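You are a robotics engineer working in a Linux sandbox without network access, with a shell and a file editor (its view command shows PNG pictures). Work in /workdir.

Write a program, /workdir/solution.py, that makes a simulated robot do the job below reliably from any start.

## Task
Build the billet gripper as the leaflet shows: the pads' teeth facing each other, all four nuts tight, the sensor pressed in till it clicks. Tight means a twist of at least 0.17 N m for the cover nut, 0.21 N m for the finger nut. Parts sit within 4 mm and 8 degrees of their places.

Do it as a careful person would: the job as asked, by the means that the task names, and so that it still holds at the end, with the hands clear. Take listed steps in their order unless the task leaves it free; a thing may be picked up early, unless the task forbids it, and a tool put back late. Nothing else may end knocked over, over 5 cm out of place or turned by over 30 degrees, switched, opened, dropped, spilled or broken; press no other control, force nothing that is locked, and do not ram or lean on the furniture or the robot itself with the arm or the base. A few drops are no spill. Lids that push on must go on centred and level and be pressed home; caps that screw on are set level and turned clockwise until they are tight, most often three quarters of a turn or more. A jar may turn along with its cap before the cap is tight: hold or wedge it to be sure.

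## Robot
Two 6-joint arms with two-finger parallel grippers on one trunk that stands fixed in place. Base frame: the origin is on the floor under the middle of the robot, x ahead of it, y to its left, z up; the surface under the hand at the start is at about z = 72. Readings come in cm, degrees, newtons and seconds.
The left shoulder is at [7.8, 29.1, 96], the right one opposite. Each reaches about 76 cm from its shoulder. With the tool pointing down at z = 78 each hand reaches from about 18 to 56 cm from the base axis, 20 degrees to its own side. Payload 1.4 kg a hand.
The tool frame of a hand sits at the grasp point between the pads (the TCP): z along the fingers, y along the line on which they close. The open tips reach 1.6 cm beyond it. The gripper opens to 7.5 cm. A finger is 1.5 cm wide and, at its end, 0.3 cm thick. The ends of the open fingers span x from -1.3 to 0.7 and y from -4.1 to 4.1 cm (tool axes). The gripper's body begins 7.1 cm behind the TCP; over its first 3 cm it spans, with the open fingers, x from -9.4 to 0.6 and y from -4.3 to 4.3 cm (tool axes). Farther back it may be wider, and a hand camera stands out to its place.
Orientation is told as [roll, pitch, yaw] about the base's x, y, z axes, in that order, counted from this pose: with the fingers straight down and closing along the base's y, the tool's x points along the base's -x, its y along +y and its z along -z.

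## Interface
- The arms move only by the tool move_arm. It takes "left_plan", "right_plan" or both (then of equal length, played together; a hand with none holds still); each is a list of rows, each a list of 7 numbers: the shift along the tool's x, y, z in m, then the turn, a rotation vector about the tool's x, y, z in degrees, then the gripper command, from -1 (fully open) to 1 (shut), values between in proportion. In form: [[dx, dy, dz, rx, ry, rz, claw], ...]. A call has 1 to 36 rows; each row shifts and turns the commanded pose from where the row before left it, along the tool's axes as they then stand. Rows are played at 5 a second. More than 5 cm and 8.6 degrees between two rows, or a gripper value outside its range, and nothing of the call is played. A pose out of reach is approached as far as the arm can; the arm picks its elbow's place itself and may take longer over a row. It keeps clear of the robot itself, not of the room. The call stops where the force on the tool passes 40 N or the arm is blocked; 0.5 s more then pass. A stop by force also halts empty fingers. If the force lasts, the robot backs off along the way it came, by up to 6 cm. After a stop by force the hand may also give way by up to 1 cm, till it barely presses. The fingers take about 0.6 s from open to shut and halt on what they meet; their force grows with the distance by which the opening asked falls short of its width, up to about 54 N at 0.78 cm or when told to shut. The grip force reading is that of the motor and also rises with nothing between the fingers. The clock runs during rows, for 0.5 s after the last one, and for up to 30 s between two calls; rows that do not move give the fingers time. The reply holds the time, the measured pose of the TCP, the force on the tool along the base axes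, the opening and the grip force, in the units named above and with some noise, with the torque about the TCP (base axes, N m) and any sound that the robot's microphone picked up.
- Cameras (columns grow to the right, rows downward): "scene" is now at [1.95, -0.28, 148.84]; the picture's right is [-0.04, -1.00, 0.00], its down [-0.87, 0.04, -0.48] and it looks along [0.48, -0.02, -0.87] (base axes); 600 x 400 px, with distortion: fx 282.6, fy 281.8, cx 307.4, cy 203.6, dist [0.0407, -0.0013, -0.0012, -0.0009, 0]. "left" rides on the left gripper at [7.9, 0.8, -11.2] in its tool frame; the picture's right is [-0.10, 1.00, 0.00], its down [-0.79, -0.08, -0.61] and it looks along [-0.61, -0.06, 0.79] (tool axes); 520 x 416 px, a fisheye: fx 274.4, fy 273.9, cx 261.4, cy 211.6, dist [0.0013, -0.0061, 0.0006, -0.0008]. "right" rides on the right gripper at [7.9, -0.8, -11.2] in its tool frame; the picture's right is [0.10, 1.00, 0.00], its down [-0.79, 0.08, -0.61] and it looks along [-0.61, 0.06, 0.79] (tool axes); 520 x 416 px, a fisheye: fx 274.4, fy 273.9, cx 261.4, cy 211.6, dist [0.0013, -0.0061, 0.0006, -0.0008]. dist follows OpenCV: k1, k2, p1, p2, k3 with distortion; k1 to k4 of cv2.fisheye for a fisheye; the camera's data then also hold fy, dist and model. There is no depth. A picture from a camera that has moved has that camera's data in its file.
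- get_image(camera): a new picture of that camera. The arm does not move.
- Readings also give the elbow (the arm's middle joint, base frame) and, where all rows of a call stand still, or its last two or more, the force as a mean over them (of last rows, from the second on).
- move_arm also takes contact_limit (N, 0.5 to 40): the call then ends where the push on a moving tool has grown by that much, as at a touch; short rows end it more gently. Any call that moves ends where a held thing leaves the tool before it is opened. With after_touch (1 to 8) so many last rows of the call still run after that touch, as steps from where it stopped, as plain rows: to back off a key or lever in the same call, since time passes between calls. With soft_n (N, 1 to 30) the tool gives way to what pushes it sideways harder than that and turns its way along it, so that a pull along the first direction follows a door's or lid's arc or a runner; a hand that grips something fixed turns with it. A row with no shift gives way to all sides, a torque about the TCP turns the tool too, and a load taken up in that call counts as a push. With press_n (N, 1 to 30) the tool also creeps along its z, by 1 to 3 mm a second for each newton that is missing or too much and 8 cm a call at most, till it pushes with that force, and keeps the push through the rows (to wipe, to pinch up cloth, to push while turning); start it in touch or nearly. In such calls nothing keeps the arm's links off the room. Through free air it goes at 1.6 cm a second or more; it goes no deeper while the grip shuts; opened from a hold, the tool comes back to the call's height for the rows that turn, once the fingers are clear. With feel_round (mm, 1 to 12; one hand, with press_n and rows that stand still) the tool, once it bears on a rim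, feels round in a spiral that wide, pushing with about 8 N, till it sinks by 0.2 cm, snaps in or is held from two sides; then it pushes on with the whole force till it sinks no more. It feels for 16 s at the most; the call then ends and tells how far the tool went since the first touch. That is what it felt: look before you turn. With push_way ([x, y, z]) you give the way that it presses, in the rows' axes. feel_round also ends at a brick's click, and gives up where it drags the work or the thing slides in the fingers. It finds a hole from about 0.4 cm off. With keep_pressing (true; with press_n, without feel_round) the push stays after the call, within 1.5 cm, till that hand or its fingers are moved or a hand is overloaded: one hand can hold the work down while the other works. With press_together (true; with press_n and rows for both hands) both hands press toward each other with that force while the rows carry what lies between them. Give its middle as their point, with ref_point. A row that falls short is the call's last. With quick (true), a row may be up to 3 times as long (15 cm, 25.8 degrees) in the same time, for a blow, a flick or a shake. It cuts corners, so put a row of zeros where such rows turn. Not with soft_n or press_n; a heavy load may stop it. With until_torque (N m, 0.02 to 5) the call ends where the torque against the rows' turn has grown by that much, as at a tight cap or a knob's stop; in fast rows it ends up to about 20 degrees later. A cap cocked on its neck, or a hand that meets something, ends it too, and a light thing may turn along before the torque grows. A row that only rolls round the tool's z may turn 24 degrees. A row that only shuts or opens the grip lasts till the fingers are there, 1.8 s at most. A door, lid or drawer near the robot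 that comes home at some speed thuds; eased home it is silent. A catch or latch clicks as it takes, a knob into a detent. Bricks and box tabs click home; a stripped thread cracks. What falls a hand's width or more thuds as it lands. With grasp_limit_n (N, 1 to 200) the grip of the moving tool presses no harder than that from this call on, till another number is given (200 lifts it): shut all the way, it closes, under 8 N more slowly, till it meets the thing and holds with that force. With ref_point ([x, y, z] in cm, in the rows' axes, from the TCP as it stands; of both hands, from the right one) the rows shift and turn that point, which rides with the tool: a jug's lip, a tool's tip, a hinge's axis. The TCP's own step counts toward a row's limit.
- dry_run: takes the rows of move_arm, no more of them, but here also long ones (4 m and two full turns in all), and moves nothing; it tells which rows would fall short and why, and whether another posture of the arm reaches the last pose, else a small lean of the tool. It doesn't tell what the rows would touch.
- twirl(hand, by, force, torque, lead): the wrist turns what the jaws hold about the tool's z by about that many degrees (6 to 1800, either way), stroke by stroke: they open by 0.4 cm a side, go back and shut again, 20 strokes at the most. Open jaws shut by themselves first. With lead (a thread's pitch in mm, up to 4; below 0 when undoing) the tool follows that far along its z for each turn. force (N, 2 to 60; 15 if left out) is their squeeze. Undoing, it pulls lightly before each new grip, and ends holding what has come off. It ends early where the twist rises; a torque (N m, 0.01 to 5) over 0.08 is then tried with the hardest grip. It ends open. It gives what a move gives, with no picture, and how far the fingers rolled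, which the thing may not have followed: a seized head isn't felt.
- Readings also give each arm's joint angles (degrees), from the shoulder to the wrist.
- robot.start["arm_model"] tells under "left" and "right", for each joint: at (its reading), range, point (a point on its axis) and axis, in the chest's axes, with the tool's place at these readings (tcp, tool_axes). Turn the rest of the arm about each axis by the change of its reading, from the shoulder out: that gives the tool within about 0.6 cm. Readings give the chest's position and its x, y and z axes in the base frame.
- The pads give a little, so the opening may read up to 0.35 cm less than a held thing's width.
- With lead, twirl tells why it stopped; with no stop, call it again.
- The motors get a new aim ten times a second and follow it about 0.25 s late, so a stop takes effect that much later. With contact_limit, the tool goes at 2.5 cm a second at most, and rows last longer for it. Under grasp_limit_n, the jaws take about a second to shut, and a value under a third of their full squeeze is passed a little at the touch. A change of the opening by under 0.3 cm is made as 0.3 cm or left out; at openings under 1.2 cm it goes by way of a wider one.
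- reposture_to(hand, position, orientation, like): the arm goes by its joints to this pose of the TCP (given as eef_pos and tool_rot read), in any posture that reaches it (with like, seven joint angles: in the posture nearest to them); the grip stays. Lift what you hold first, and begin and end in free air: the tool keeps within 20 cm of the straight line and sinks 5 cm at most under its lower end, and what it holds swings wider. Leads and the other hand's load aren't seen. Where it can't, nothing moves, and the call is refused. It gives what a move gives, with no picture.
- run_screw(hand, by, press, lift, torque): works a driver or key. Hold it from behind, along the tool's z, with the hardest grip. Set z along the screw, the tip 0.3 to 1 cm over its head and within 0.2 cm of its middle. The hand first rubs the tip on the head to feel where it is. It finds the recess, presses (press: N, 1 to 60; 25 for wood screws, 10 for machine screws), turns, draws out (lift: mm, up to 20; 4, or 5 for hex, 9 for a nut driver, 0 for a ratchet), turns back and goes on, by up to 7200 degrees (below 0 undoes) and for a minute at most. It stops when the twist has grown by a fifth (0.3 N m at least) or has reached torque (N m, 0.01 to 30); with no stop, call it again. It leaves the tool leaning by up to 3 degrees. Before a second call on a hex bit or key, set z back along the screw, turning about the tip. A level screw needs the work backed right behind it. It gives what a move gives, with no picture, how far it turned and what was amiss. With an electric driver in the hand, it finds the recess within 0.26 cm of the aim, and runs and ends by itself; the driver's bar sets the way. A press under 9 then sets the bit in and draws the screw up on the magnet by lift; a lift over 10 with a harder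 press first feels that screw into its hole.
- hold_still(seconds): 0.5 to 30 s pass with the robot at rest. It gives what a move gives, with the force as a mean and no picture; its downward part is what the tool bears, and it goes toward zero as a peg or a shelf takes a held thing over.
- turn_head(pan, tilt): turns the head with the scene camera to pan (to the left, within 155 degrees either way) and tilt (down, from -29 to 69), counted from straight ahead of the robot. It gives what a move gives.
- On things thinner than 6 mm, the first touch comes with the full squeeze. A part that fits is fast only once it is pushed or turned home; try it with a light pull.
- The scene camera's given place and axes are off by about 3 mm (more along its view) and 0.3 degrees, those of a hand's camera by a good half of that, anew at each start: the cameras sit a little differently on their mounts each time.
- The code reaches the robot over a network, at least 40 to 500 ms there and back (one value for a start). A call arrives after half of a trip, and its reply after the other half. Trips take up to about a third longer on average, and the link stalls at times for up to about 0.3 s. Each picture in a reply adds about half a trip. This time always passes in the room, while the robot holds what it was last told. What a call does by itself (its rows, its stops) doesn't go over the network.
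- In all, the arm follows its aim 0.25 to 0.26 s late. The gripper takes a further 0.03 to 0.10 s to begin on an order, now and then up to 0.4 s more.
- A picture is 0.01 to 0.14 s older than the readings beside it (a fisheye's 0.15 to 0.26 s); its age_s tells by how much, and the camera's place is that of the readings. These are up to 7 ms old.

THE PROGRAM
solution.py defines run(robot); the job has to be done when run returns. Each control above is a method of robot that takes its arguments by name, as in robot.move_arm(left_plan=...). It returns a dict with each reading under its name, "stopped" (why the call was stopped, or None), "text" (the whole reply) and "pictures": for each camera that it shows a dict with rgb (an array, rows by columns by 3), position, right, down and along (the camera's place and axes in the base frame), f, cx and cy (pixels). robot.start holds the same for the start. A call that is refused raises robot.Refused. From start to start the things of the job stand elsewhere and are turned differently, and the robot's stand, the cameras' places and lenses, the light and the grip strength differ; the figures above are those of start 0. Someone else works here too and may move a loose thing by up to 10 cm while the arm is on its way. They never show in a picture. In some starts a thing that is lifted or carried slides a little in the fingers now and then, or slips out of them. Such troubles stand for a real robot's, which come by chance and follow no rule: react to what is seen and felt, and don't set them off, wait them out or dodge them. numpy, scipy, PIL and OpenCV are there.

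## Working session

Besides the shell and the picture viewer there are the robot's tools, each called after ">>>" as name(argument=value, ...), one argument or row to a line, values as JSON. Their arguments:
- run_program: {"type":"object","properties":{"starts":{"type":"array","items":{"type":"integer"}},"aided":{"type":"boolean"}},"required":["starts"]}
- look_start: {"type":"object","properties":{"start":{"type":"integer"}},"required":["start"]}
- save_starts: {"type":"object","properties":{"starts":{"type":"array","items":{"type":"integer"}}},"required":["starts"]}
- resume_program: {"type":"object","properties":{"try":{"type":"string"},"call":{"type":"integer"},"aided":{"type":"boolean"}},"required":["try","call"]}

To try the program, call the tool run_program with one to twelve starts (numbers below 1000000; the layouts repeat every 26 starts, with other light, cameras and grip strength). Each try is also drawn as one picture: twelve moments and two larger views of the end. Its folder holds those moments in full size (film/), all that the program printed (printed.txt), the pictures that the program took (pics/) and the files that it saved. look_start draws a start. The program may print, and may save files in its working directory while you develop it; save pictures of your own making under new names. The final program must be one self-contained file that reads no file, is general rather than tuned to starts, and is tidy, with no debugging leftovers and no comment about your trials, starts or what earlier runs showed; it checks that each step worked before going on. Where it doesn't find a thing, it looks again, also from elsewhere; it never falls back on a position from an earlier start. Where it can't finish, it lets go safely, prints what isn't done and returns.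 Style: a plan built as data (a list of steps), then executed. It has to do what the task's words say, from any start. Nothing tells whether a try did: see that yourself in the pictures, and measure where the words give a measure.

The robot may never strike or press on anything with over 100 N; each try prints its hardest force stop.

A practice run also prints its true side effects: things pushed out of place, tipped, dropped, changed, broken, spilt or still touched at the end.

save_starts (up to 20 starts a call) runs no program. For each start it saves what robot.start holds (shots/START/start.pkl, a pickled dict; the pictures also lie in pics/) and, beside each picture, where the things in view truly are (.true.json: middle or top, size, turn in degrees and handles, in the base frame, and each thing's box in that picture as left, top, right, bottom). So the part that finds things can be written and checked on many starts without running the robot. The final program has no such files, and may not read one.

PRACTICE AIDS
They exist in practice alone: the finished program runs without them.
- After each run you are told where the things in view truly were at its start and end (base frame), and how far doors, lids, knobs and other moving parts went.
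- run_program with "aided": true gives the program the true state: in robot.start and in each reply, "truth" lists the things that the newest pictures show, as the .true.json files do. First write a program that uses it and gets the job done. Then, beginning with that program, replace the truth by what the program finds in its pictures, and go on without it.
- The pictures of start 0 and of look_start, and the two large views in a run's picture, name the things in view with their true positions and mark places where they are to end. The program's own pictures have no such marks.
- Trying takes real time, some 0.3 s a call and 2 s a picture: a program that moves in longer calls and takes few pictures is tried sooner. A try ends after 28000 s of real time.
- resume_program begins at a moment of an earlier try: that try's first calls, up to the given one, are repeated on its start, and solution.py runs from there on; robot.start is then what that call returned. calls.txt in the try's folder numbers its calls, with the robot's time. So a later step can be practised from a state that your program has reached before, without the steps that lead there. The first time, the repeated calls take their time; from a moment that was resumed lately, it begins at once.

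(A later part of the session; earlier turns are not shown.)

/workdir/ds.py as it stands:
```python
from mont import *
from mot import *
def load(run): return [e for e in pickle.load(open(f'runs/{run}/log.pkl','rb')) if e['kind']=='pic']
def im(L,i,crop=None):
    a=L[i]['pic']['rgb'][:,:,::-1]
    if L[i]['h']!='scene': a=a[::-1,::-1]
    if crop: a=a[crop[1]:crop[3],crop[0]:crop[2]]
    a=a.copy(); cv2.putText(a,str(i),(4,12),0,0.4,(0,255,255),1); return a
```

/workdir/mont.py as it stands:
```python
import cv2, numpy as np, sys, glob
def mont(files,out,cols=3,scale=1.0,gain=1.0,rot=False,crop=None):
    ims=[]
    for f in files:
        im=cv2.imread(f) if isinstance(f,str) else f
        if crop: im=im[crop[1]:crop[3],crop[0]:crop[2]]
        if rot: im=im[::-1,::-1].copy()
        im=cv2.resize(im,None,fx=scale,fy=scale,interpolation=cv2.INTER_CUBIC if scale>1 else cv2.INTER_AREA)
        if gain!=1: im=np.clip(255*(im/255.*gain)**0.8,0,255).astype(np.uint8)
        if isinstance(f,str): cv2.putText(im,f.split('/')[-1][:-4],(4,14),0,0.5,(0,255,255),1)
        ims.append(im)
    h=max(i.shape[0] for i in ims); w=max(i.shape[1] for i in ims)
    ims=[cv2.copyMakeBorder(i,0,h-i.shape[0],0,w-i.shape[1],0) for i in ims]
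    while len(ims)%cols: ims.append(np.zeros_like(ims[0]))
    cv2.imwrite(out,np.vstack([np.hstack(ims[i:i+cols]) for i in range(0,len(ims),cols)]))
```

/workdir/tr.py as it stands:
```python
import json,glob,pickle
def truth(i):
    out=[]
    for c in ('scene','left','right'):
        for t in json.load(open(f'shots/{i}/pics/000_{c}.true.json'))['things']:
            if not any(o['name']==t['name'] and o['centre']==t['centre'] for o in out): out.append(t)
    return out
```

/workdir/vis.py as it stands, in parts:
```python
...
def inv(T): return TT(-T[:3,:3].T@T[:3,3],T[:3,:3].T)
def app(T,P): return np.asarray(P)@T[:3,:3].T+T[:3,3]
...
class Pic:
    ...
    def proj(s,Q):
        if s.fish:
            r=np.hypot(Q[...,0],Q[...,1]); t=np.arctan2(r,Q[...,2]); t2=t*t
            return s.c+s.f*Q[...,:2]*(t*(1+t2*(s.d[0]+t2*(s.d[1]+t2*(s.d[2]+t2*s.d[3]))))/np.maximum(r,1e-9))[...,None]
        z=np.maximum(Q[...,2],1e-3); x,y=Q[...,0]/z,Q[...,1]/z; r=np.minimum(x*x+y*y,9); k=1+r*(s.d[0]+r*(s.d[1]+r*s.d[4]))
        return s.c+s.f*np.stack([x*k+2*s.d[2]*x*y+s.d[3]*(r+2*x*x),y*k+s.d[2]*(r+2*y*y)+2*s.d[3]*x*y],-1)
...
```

View /workdir/v/a.png

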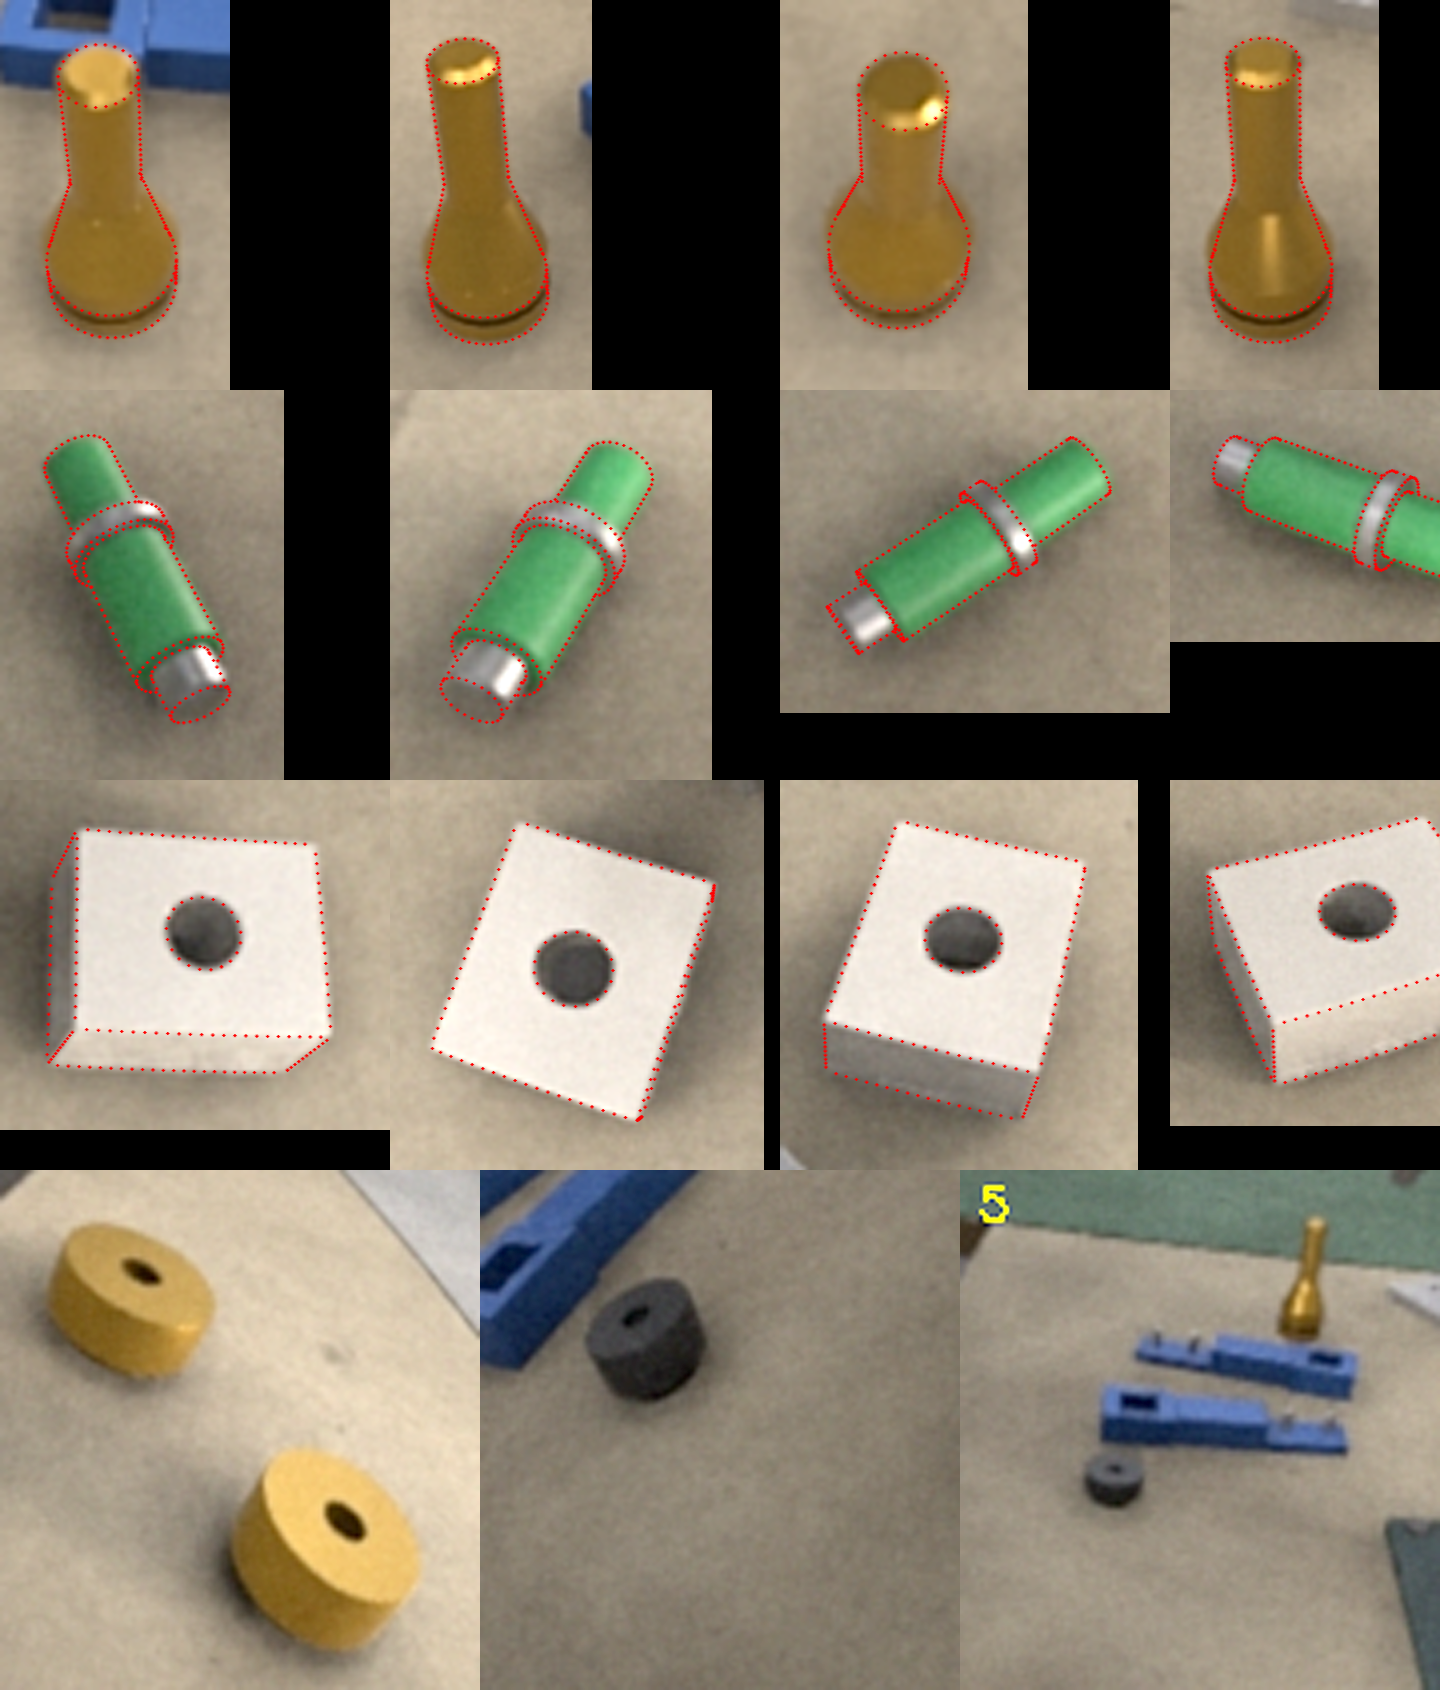

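```bash
cd /workdir; python3 -c "
from ds import *
from tr import *
from vis import *
ims=[]
for i,c in ((10,'scene'),(16,'scene'),(15,'scene'),(10,'right'),(25,'right'),(10,'left')):
    s=pickle.load(open(f'shots/{i}/start.pkl','rb')); p=Pic(s['pictures'][c]); a=np.clip(255*(p.rgb[:,:,::-1]/255.*1.3)**0.8,0,255).astype(np.uint8).copy()
    for z,col in((91.9,(0,0,255)),):
      for x in(-15,-10,-5,0,5,10,15,20):
        for y in range(-50,55,5):
            Q=app(inv(p.T),[x,y,z])
            if Q[2]>1: u=p.proj(Q); cv2.circle(a,(int(u[0]),int(u[1])),2 if x==15 or abs(y)==40 else 1,col,-1)
    ims.append(a)
mont(ims,'v/a.png',cols=3,scale=0.88)
"
```

```text
(no output)
```

View /workdir/v/a.png

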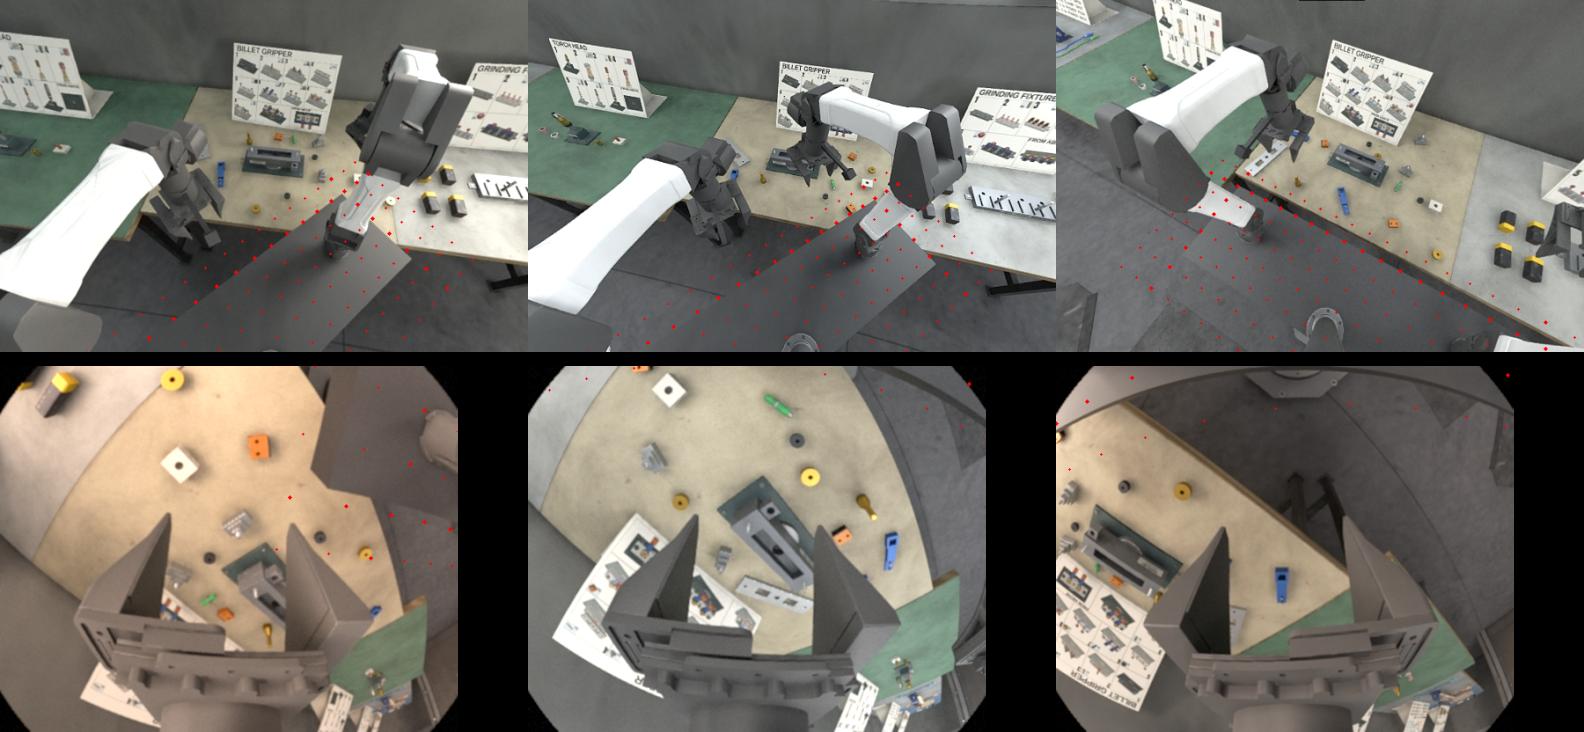

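```bash
cd /workdir; ls -la; ls runs; wc -l *.py
```

```text
total 164
drwxr-xr-x  8 agent agent  4096 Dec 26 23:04 .
drwxr-xr-x 22 root  root   4096 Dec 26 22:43 ..
drwxr-xr-x  2 agent agent  4096 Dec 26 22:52 __pycache__
-rw-r--r--  1 agent agent  2754 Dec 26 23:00 ba.py
-rw-r--r--  1 agent agent  2585 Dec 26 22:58 ba0.py
-rw-r--r--  1 agent agent 15026 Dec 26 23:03 camT.pkl
-rw-r--r--  1 agent agent   363 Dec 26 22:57 ds.py
-rw-r--r--  1 agent agent  1718 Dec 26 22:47 geo.py
-rw-r--r--  1 agent agent  7338 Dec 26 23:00 hT.pkl
-rw-r--r--  1 agent agent  7338 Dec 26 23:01 hT1.0.pkl
-rw-r--r--  1 agent agent  7338 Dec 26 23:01 hT1.3.pkl
-rw-r--r--  1 agent agent  7338 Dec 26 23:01 hT1.5.pkl
-rw-r--r--  1 agent agent  7338 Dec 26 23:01 hT1.8.pkl
-rw-r--r--  1 agent agent  7338 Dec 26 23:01 hT2.2.pkl
-rw-r--r--  1 agent agent  1377 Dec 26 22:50 kin.py
-rw-r--r--  1 agent agent  3025 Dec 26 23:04 models.py
-rw-r--r--  1 agent agent   883 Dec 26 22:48 mont.py
-rw-r--r--  1 agent agent  3226 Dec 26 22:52 mot.py
drwxr-xr-x  2 agent agent  4096 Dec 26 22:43 pics
-rw-r--r--  1 agent agent  1128 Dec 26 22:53 plot.py
drwxr-xr-x  8 agent agent  4096 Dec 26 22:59 runs
drwxr-xr-x 28 agent agent  4096 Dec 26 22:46 shots
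-rw-r--r--  1 agent agent  1161 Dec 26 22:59 solution.py
drwxr-xr-x  3 agent agent  4096 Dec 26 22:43 start0
-rw-r--r--  1 agent agent   794 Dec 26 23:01 t1.py
-rw-r--r--  1 agent agent  1775 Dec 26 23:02 t2.py
-rw-r--r--  1 agent agent  2208 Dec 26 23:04 t3.py
-rw-r--r--  1 agent agent   286 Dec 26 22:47 tr.py
drwxr-xr-x  2 agent agent  4096 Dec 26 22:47 v
-rw-r--r--  1 agent agent  8263 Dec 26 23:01 vis.py
003_start1
004_start0
005_start0
005_start1
006_start0
007_start0
   41 ba.py
   31 ba0.py
    8 ds.py
   32 geo.py
   28 kin.py
   47 models.py
   15 mont.py
   54 mot.py
   18 plot.py
   26 solution.py
   11 t1.py
   29 t2.py
   25 t3.py
    7 tr.py
  130 vis.py
  502 total
```

```bash
cd /workdir; cat geo.py mot.py vis.py models.py
```

```text
import numpy as np, cv2, json
from scipy.spatial.transform import Rotation as Rot
R0=np.diag([-1.,1,-1])
def rpy2R(r): return Rot.from_euler('xyz',r,degrees=True).as_matrix()@R0
def R2rpy(R): return Rot.from_matrix(R@R0).as_euler('xyz',degrees=True)
class Cam:
    def __init__(s,p):
        s.p=np.array(p['position'],float); R=np.array([p['right'],p['down'],p['along']],float).T
        u,_,v=np.linalg.svd(R); s.R=u@v
        s.fx=p['f']; s.fy=p.get('fy',p['f']); s.cx=p['cx']; s.cy=p['cy']; s.d=np.array(p['dist'],float); s.fish=p['model']=='fisheye'
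        s.K=np.array([[s.fx,0,s.cx],[0,s.fy,s.cy],[0,0,1]])
    def proj(s,P):
        P=np.asarray(P,float); Q=(P.reshape(-1,3)-s.p)@s.R
        if s.fish:
            r=np.hypot(Q[:,0],Q[:,1]); t=np.arctan2(r,Q[:,2]); t2=t*t
            td=t*(1+t2*(s.d[0]+t2*(s.d[1]+t2*(s.d[2]+t2*s.d[3]))))
            k=td/np.maximum(r,1e-9); uv=np.stack([s.cx+s.fx*k*Q[:,0],s.cy+s.fy*k*Q[:,1]],1)
        else:
            uv=cv2.projectPoints(Q,np.zeros(3),np.zeros(3),s.K,s.d)[0][:,0]
        return uv.reshape(P.shape[:-1]+(2,))
    def ray(s,uv):
        uv=np.asarray(uv,float); q=uv.reshape(-1,2)
        if s.fish:
            x=(q[:,0]-s.cx)/s.fx; y=(q[:,1]-s.cy)/s.fy; td=np.hypot(x,y); t=td.copy()
            for _ in range(6):
                t2=t*t; t=td/(1+t2*(s.d[0]+t2*(s.d[1]+t2*(s.d[2]+t2*s.d[3]))))
            k=np.sin(t)/np.maximum(td,1e-9); D=np.stack([x*k,y*k,np.cos(t)],1)
        else:
            n=cv2.undistortPoints(q[:,None],s.K,s.d)[:,0]; D=np.c_[n,np.ones(len(n))]; D/=np.linalg.norm(D,axis=1)[:,None]
        return (D@s.R.T).reshape(uv.shape[:-1]+(3,))
    def hit(s,uv,z):
        d=s.ray(uv); return s.p+d*((z-s.p[2])/d[...,2])[...,None]
import numpy as np, pickle
from geo import *
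SIDE={'left':1.,'right':-1.}
LO=np.array([-148,-88,2,-88,2,-118.]);HI=np.array([173,118,175,88,178,118.])
L1,L2,A2,L3,L4,XT=26.4,np.hypot(24.5,6.0),np.arctan2(6.0,24.5),7.404,16.635,4.4
def Rx(a): c,s=np.cos(a),np.sin(a); return np.array([[1,0,0],[0,c,-s],[0,s,c]])
def Ry(a): c,s=np.cos(a),np.sin(a); return np.array([[c,0,s],[0,1,0],[-s,0,c]])
def Rz(a): c,s=np.cos(a),np.sin(a); return np.array([[c,-s,0],[s,c,0],[0,0,1]])
def chain(h,q):
    g=SIDE[h]; q=np.radians(q); B=np.array([6.01,30*g,96.01]); R1=Rz(-g*q[0])
    S=B+R1@[2.,0,0]; E=S+R1@Ry(q[1])@[0,0,L1]; F=E+R1@Ry(q[1]+q[2])@[-6.0,0,24.5]
    R4=R1@Ry(q[1]+q[2]+q[3]-np.pi); W=F+R4@[0,0,-L3]; R5=R4@Rx(g*(q[4]-np.pi/2)); R=R5@Rz(g*q[5])@R0
    p=W+R@[XT,0,L4]; n=R1[:,1]
    return p,R,np.array([B,S,E,F,W,W]),np.array([[0,0,-g],n,n,n,g*R4[:,0],g*R5[:,2]])
def fk(h,q): return chain(h,q)[:2]
def jac(h,q):
    p,R,P,A=chain(h,q); return np.vstack([np.cross(A,p-P).T,A.T])
def ik(h,p,R):
    g=SIDE[h]; W=p-R@[XT,0,L4]-[6.01,30*g,96.01]; a=np.arctan2(W[1],W[0]); M=Rz(-a)@R@R0
    b=np.arctan2(M[0,2],M[2,2]); c=-np.arcsin(M[1,2]); d=np.arctan2(M[1,0],M[1,1])
    r=np.hypot(W[0],W[1])-2+L3*np.sin(b); z=W[2]+L3*np.cos(b)
    k=(r*r+z*z-L1*L1-L2*L2)/(2*L1*L2)
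    if abs(k)>1: return None
    e=np.arccos(k); q1=np.arctan2(r,z)-np.arctan2(L2*np.sin(e),L1+L2*np.cos(e)); q2=e+A2
    return np.degrees([-g*a,q1,q2,b+np.pi-q1-q2,np.pi/2+g*c,g*d])
def pose(p,yaw,tilt): return np.array(p,float),Rz(np.radians(yaw))@Ry(np.radians(-tilt))@R0
def qread(r,h): return ik(h,np.array(r[h+'_eef_pos']),rpy2R(r[h+'_tool_rot']))
class Ex:
    def __init__(s,robot):
        s.robot=robot; s.log=[]; s.r=robot.start; s.claw={'left':-1,'right':-1}
        s.cmd={h:(np.array(s.r[h+'_eef_pos']),rpy2R(s.r[h+'_tool_rot'])) for h in SIDE}
    def rows(s,h,poses,**kw):
        p0,Ra=s.cmd[h]; rows=[]
        for p,R in poses:
            rows.append([*map(float,Ra.T@(p-p0)/100),*map(float,Rot.from_matrix(Ra.T@R).as_rotvec(degrees=True)),s.claw[h]]); p0,Ra=p,R
        s.cmd[h]=(p0,Ra)
        for i in range(0,len(rows),36): r=s.robot.move_arm(**{h+'_plan':rows[i:i+36]},**kw)
        s.r=r; s.log.append(dict(kind='move',h=h,cmd=s.cmd[h],n=len(rows),r={k:v for k,v in r.items() if k!='pictures'}))
        if r['stopped']: print('STOP',r['stopped'])
        return r
    def goq(s,h,q,hold=0,**kw):
        q0=ik(h,*s.cmd[h]); n=int(max(1,np.ceil(np.abs(q-q0).max()/4)))
        while True:
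            P=[fk(h,q0+(q-q0)*i/n) for i in range(n+1)]
            if all(np.linalg.norm(a[0]-b[0])<3 and Rot.from_matrix(a[1].T@b[1]).magnitude()<0.14 for a,b in zip(P,P[1:])): break
            n+=1
        return s.rows(h,P[1:]+[P[-1]]*hold,**kw)
    def go(s,h,p,yaw,tilt,**kw):
        q=ik(h,*pose(p,yaw,tilt))
        if q is None or (q<LO+2).any() or (q>HI-2).any() or q[2]<22: print('UNREACH',h,p,yaw,tilt,q); return None
        return s.goq(h,q,**kw)
    def pic(s,c):
        r=s.robot.get_image(camera=c); s.log.append(dict(kind='pic',h=c,pic=r['pictures'][c],truth=r.get('truth'),r={k:v for k,v in s.r.items() if k!='pictures'},cmd=dict(s.cmd))); return r['pictures'][c]
    def save(s): pickle.dump(s.log,open('log.pkl','wb'))
import numpy as np, cv2
from scipy.spatial.transform import Rotation as Rot
def TT(p=(0,0,0),R=np.eye(3)):
    T=np.eye(4); T[:3,:3]=R; T[:3,3]=p; return T
def inv(T): return TT(-T[:3,:3].T@T[:3,3],T[:3,:3].T)
def app(T,P): return np.asarray(P)@T[:3,:3].T+T[:3,3]
def ex(d): return TT(d[:3],cv2.Rodrigues(np.array(d[3:],float))[0])
def lg(T): return np.r_[T[:3,3],Rot.from_matrix(T[:3,:3]).as_rotvec()]
def planar(x,y,z,yaw): return ex([x,y,z,0,0,np.radians(yaw)])
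class Model:
    def __init__(s,step=0.25,counts=None):
        s.P=[];s.T=[];s.N=[];s.solids=[];s.cones=[];s.step=step;s.counts=counts;s.made=[]
    def count(s,l):
        n=s.counts[len(s.made)] if s.counts else max(1,int(round(l/s.step))); s.made.append(n); return n
    def line(s,a,b,faces=np.zeros(6)):
        a,b=np.array(a,float),np.array(b,float); l=np.linalg.norm(b-a); n=s.count(l)
        s.P.append(a+np.outer((np.arange(n)+1)/(n+1),b-a)); s.T.append(np.tile((b-a)/l,(n,1))); s.N.append(np.tile(faces,(n,1)))
    def rect(s,x0,x1,y0,y1,z,outline=0):
        c=[(x0,y0,z),(x1,y0,z),(x1,y1,z),(x0,y1,z)]
        for i,n in enumerate([(-1,0),(0,-1),(1,0),(0,1)]): s.line(c[i],c[i-1],[*n,0,0,0,outline])
    def ring(s,x,y,r,z):
        n=s.count(max(2*np.pi*r,12*s.step)); a=np.arange(n)*2*np.pi/n
        s.P.append(np.c_[x+r*np.cos(a),y+r*np.sin(a),np.full(n,z)]); s.T.append(np.c_[-np.sin(a),np.cos(a),0*a]); s.N.append(np.zeros((n,6)))
    def block(s,x0,x1,y0,y1,z0,z1):
        s.solids.append(np.array([[1,0,0,x1],[-1,0,0,-x0],[0,1,0,y1],[0,-1,0,-y0],[0,0,1,z1],[0,0,-1,-z0]],float))
    def box(s,x0,x1,y0,y1,z0,z1,foot=True):
        s.block(x0,x1,y0,y1,z0,z1); s.rect(x0,x1,y0,y1,z1)
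        if foot: s.rect(x0,x1,y0,y1,z0)
        for x in(x0,x1):
            for y in(y0,y1): s.line((x,y,z0),(x,y,z1))
    def cyl(s,x,y,r0,z0,z1,r1=None,top=True,foot=True):
        r1=r0 if r1 is None else r1; k=(r0-r1)/(z1-z0); a=np.arange(16)*np.pi/8
        side=np.c_[np.cos(a),np.sin(a),np.full(16,k),0.98*r0+k*z0+x*np.cos(a)+y*np.sin(a)]
        s.solids.append(np.r_[side,[[0,0,1,z1],[0,0,-1,-z0]]]); n=s.count(z1-z0); s.cones.append((x,y,r0,k,z0,z0+(np.arange(n)+.5)/n*(z1-z0)))
        if top: s.ring(x,y,r1,z1)
        if foot: s.ring(x,y,r0,z0)
    def done(s):
        s.P=np.vstack(s.P); s.T=np.vstack(s.T); s.N=np.vstack(s.N); return s
    def edges(s,eye):
        P,T=[s.P],[s.T]
        for x,y,r0,k,z0,z in s.cones:
            d=np.hypot(eye[0]-x,eye[1]-y); b=np.arctan2(eye[1]-y,eye[0]-x); w=np.arccos(np.clip((r0-k*(eye[2]-z0))/d,-1,1))
            for a in(b-w,b+w):
                r=r0-k*(z-z0); P.append(np.c_[x+r*np.cos(a),y+r*np.sin(a),z]); T.append(np.tile(np.array([-k*np.cos(a),-k*np.sin(a),1])/np.hypot(1,k),(len(z),1)))
        return np.vstack(P),np.vstack(T)
    def hides(s,P,eye,grow=-0.015):
        hid=np.zeros(len(P),bool); D=eye-P
        for S in s.solids:
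            num=S[:,3]+grow-P@S[:,:3].T; den=D@S[:,:3].T; t=num/np.where(np.abs(den)<1e-9,1e-9,den)
            hid|=np.where(den<0,t,0).max(1)<np.where(den>=0,t,1).min(1)
        return hid
GAM=[1.8]
class Pic:
    def __init__(s,p):
        u,_,v=np.linalg.svd(np.array([p['right'],p['down'],p['along']],float).T); s.T=TT(p['position'],u@v)
        s.f=np.array([p['f'],p.get('fy',p['f'])]); s.c=np.array([p['cx'],p['cy']]); s.d=np.array(p['dist'],float); s.fish=p['model']=='fisheye'
        s.rgb=np.asarray(p['rgb']); s.img=cv2.GaussianBlur(128*(s.rgb.astype(np.float32)/128)**GAM[0],(0,0),0.6)
    def proj(s,Q):
        if s.fish:
            r=np.hypot(Q[...,0],Q[...,1]); t=np.arctan2(r,Q[...,2]); t2=t*t
            return s.c+s.f*Q[...,:2]*(t*(1+t2*(s.d[0]+t2*(s.d[1]+t2*(s.d[2]+t2*s.d[3]))))/np.maximum(r,1e-9))[...,None]
        z=np.maximum(Q[...,2],1e-3); x,y=Q[...,0]/z,Q[...,1]/z; r=np.minimum(x*x+y*y,9); k=1+r*(s.d[0]+r*(s.d[1]+r*s.d[4]))
        return s.c+s.f*np.stack([x*k+2*s.d[2]*x*y+s.d[3]*(r+2*x*x),y*k+s.d[2]*(r+2*y*y)+2*s.d[3]*x*y],-1)
    def at(s,uv,img=None):
        uv=uv.astype(np.float32); return cv2.remap(s.img if img is None else img,uv[...,0],uv[...,1],cv2.INTER_LINEAR,borderMode=cv2.BORDER_REPLICATE)
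    def inside(s,uv):
        h,w=s.rgb.shape[:2]; ok=(uv[:,0]>3)&(uv[:,0]<w-4)&(uv[:,1]>3)&(uv[:,1]<h-4)
        return ok&(np.linalg.norm(uv-s.c,axis=1)<272) if s.fish else ok
def sample(pic,model,T,others=()):
    eye=inv(T)[:3,3]; P,D=model.edges(eye); Q=app(T,P); uv=pic.proj(Q)
    ok=pic.inside(uv)&(Q[:,2]>1)&~model.hides(P,eye)
    V=eye-model.P; ok[:len(V)]&=(V*model.N[:,:3]).sum(1)*(V*model.N[:,3:]).sum(1)<=0
    for m,To,grow in others:
        Ti=inv(To); ok&=~m.hides(app(Ti,Q),Ti[:3,3],grow)
    t=(pic.proj(app(T,P+0.01*D))-uv)*100; l=np.linalg.norm(t,axis=1); t/=np.maximum(l,1e-9)[:,None]
    return P,uv,np.c_[-t[:,1],t[:,0]],ok,np.minimum(l*model.step,3)/3
def profiles(pic,uv,n,reach):
    d=np.arange(-reach-.5,reach+.75,.5); t=np.c_[n[:,1],-n[:,0]]
    X=uv[:,None]+d[None,:,None]*n[:,None]; I=sum(pic.at(X+k*t[:,None]) for k in(-1,0,1))/3
    along=(pic.at(X+t[:,None])-pic.at(X-t[:,None]))[:,1:-1]/2; G=I[:,2:]-I[:,:-2]
    lum=cv2.blur(I.mean(2),(13,1))[:,1:-1]+30
    def mag(G):
        m=G.mean(2,keepdims=True); return np.sqrt(m[...,0]**2+2*((G-m)**2).sum(2))/lum
    return d[1:-1],np.maximum(mag(G)-0.7*mag(along),0)
def peaks(d,g,floor=0.012):
    a,b,c=g[:,:-2],g[:,1:-1],g[:,2:]; pk=(b>=a)&(b>c)&(b>floor)
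    return d[1:-1]+0.25*np.clip((a-c)/np.minimum(a-2*b+c,-1e-9),-1,1),np.where(pk,b*b/(b*b+0.04**2),0)
def assign(pos,st,shift,sig):
    w=st*np.exp(-0.5*((pos-shift[:,None])/sig)**2); W=w.sum(1)
    return (w*pos).sum(1)/np.maximum(W,1e-9),W/(W+0.25)
def fit(pic,model,T,T0,L0,others=(),sigs=(4,2.5,1.5,1,0.7,0.7)):
    for sig in sigs:
        P,uv,n,ok,dens=sample(pic,model,T,others); P,uv,n,dens=P[ok],uv[ok],n[ok],dens[ok]
        if len(P)<8: return T,np.zeros((6,6)),0,0
        pos,st=peaks(*profiles(pic,uv,n,np.ceil(2.5*sig+1)))
        J=np.stack([((pic.proj(app(T@ex(e*1e-4),P))-uv)*n).sum(1)*1e4 for e in np.eye(6)],1)
        e0=lg(inv(T0)@T); x=np.zeros(6)
        for _ in range(4):
            y,w=assign(pos,st,J@x,sig); W=w*dens/sig**2; L=J.T@(J*W[:,None]); x=np.linalg.solve(L+L0,J.T@(W*y)-L0@e0)
        T=T@ex(x)
    return T,L,(w*dens).sum()/dens.sum(),dens.sum()
def grad(pic):
    if not hasattr(pic,'tens'):
        lum=pic.img.mean(2,keepdims=True); C=np.concatenate([lum,1.41*(pic.img-lum)],2)
        gx,gy=[cv2.Sobel(C,cv2.CV_32F,*k)/8/(lum+30) for k in((1,0),(0,1))]
        a,b,c=[(gx*gx).sum(2),(gx*gy).sum(2),(gy*gy).sum(2)]; k=1/(a+c+0.035**2)
        pic.tens=np.stack([(a-c)*k,2*b*k],-1)
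    return pic.tens
def slide(pic,model,T,others,reach,blur=1.5):
    P,uv,n,ok,dens=sample(pic,model,T,others); uv,n,dens=uv[ok],n[ok],dens[ok]
    if len(uv)<8: return -1,T
    G=cv2.copyMakeBorder(cv2.GaussianBlur(grad(pic),(0,0),blur),reach,reach,reach,reach,cv2.BORDER_CONSTANT)
    ij=np.round(uv).astype(int); lo=ij.min(0); K=np.zeros((*(ij.max(0)-lo+1)[::-1],2),np.float32)
    np.add.at(K,((ij-lo)[:,1],(ij-lo)[:,0]),np.c_[n[:,0]**2-n[:,1]**2,2*n[:,0]*n[:,1]]*dens[:,None])
    S=cv2.matchTemplate(G[lo[1]:lo[1]+K.shape[0]+2*reach,lo[0]:lo[0]+K.shape[1]+2*reach],K,cv2.TM_CCORR)/dens.sum()
    _,best,_,at=cv2.minMaxLoc(S); sh=np.array(at)-reach
    c=app(T,P[ok].mean(0)); J=np.stack([(pic.proj(app(ex(np.r_[0,0,0,e*1e-4]),c))-pic.proj(c))*1e4 for e in np.eye(3)],1)
    return best,ex(np.r_[0,0,0,np.linalg.pinv(J)@sh])@T
def info(*s): 
    s=np.array(s,float); s[3:]=np.radians(s[3:]); return np.diag(1/s**2)
def draw(pic,items,others=(),scale=3,crop=None,gain=1.5):
    a=np.clip(255*(pic.rgb[:,:,::-1]/255.*gain)**0.8,0,255).astype(np.uint8); U=[]
    for m,T in items:
        P,uv,n,ok,_=sample(pic,m,T,others); U.append(uv[ok])
    U=np.vstack(U); h,w=a.shape[:2]
    if crop is None: crop=(max(0,int(U[:,0].min())-12),max(0,int(U[:,1].min())-12),min(w,int(U[:,0].max())+12),min(h,int(U[:,1].max())+12)) if len(U) else (0,0,w,h)
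    if scale>20: scale=scale/max(crop[2]-crop[0],crop[3]-crop[1])
    a=cv2.resize(a[crop[1]:crop[3],crop[0]:crop[2]],None,fx=scale,fy=scale,interpolation=cv2.INTER_CUBIC)
    for u in (U-crop[:2]+.5)*scale-.5: cv2.circle(a,(int(u[0]*16),int(u[1]*16)),16,(0,0,255),-1,cv2.LINE_AA,4)
    return a[::-1,::-1].copy() if pic.fish else a
from vis import *
from scipy.spatial import ConvexHull
def hull(m,pts):
    e=np.unique(ConvexHull(pts).equations.round(6),axis=0); m.solids.append(np.c_[e[:,:3],-e[:,3]])
def gripper(opening):
    m=Model()
    for g in(1,-1):
        out=[(0.45,1.6,0.25),(-0.5,1.6,0.25),(0.7,1.0,0.35),(-1.3,0.9,0.35),(0.7,-5.5,2.45),(-8.4,-5.5,2.45),(0.7,-7.2,2.45),(-9,-7.2,2.45)]
        hull(m,[(x,g*(opening/2+t*k),z) for x,z,t in out for k in(0,1)])
    m.block(-9.4,0.7,-5.2,5.2,-20,-6.3)
    return m
def housing(d,c=None):
    m=Model(0.3,c); w,l,h=d['w'],d['l'],d['h']
    m.box(-w,w,-l,l,d['bb'],h); m.rect(-d['sw'],d['sw'],-d['sl'],d['sl'],h)
    b=(-d['pw'],d['pw'],-d['pl'],d['pl']); m.block(*b,0,d['ph']); m.rect(*b,d['ph'],1); m.rect(*b,0,-1)
    m.box(d['kf'],-w,d['kr'],d['kl'],d['kb'],d['kz']); m.ring(d['kx'],d['ky'],d['kh'],d['kz'])
    for g in(1,-1): m.cyl(0,g*d['st'],d['sr'],h,h+d['sh'],foot=False)
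    c=[(-w-.02,d['ly0'],d['lz0']),(-w-.02,d['ly1'],d['lz0']),(-w-.02,d['ly1'],d['lz1']),(-w-.02,d['ly0'],d['lz1'])]
    for i in range(4): m.line(c[i],c[i-1])
    return m.done()
DH=dict(w=2.8,l=10.,h=6.42,sw=1.27,sl=6.53,pw=5.44,pl=11.9,ph=0.5,st=8.67,sh=1.92,sr=0.3,kx=-4.13,ky=-8.25,kz=5.86,kf=-5.21,kl=-7.1,kr=-9.44,kb=3.99,kh=0.65,bb=2.0,ly0=3.4,ly1=9.4,lz0=2.4,lz1=4.3)
def piston(d,c=None):
    m=Model(0.15,c); m.cyl(0,0,d['r'],0,d['z1']); m.cyl(0,0,d['r'],d['z1'],d['z2'],d['rr'],foot=False,top=False); m.cyl(0,0,d['rr'],d['z2'],d['h'],foot=False); return m.done()
def cover(d,c=None):
    m=Model(0.25,c); m.box(-d['l'],d['l'],-d['w'],d['w'],0,d['h']); m.ring(0,0,d['rc'],d['h'])
    for g in(1,-1): m.ring(g*d['st'],0,d['rs'],d['h']); m.rect(g*d['wc']-d['wl'],g*d['wc']+d['wl'],-d['ww'],d['ww'],d['h'])
    return m.done()
def slider(d,c=None):
    m=Model(0.15,c); m.box(-d['l'],d['l'],-d['w'],d['w'],0,d['z1']); m.box(d['o2']-d['l2'],d['o2']+d['l2'],-d['w2'],d['w2'],d['z1'],d['z2']); m.box(d['o3']-d['l3'],d['o3']+d['l3'],-d['w3'],d['w3'],d['z2'],d['z3']); m.cyl(d['o4'],0,d['r'],d['z3'],d['h'],foot=False); return m.done()
def finger(d,c=None):
    m=Model(0.2,c); m.box(-d['w'],d['w'],d['y1'],d['y0'],0,d['h']); m.rect(-d['s'],d['s'],d['c']-d['sy'],d['c']+d['sy'],d['h'])
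    m.box(-d['w2'],d['w2'],d['y2'],d['y1'],0,d['h2']); m.box(-d['w3'],d['w3'],d['y3'],d['y2'],0,d['h3'])
    for k in('p1','p2'): m.cyl(0,d[k],d['pr'],d['h3'],d['ph'],foot=False)
    return m.done()
def pad(d,c=None):
    m=Model(0.15,c); m.box(d['x0'],d['x1'],-d['l'],d['l'],0,d['h'])
    for g in(1,-1): m.ring(d['hx'],g*d['hy'],d['hr'],d['h'])
    m.block(d['x1'],d['x1']+.25,-d['l'],d['l'],0,d['h']-.1)
    return m.done()
def nut(d,c=None):
    m=Model(0.15,c); m.cyl(0,0,d['r'],0,d['h']); m.ring(0,0,d['hr'],d['h']); return m.done()
def sensor(d,c=None):
    m=Model(0.12,c); z=[0,d['z1'],d['z2'],d['z3'],d['h']]
    for i in range(4): m.cyl(0,0,d['r%d'%i],z[i],z[i+1])
    return m.done()
def block(d,c=None):
    m=Model(0.2,c); m.box(-d['l'],d['l'],-d['w'],d['w'],0,d['h']); m.ring(0,0,d['r'],d['h']); return m.done()
```

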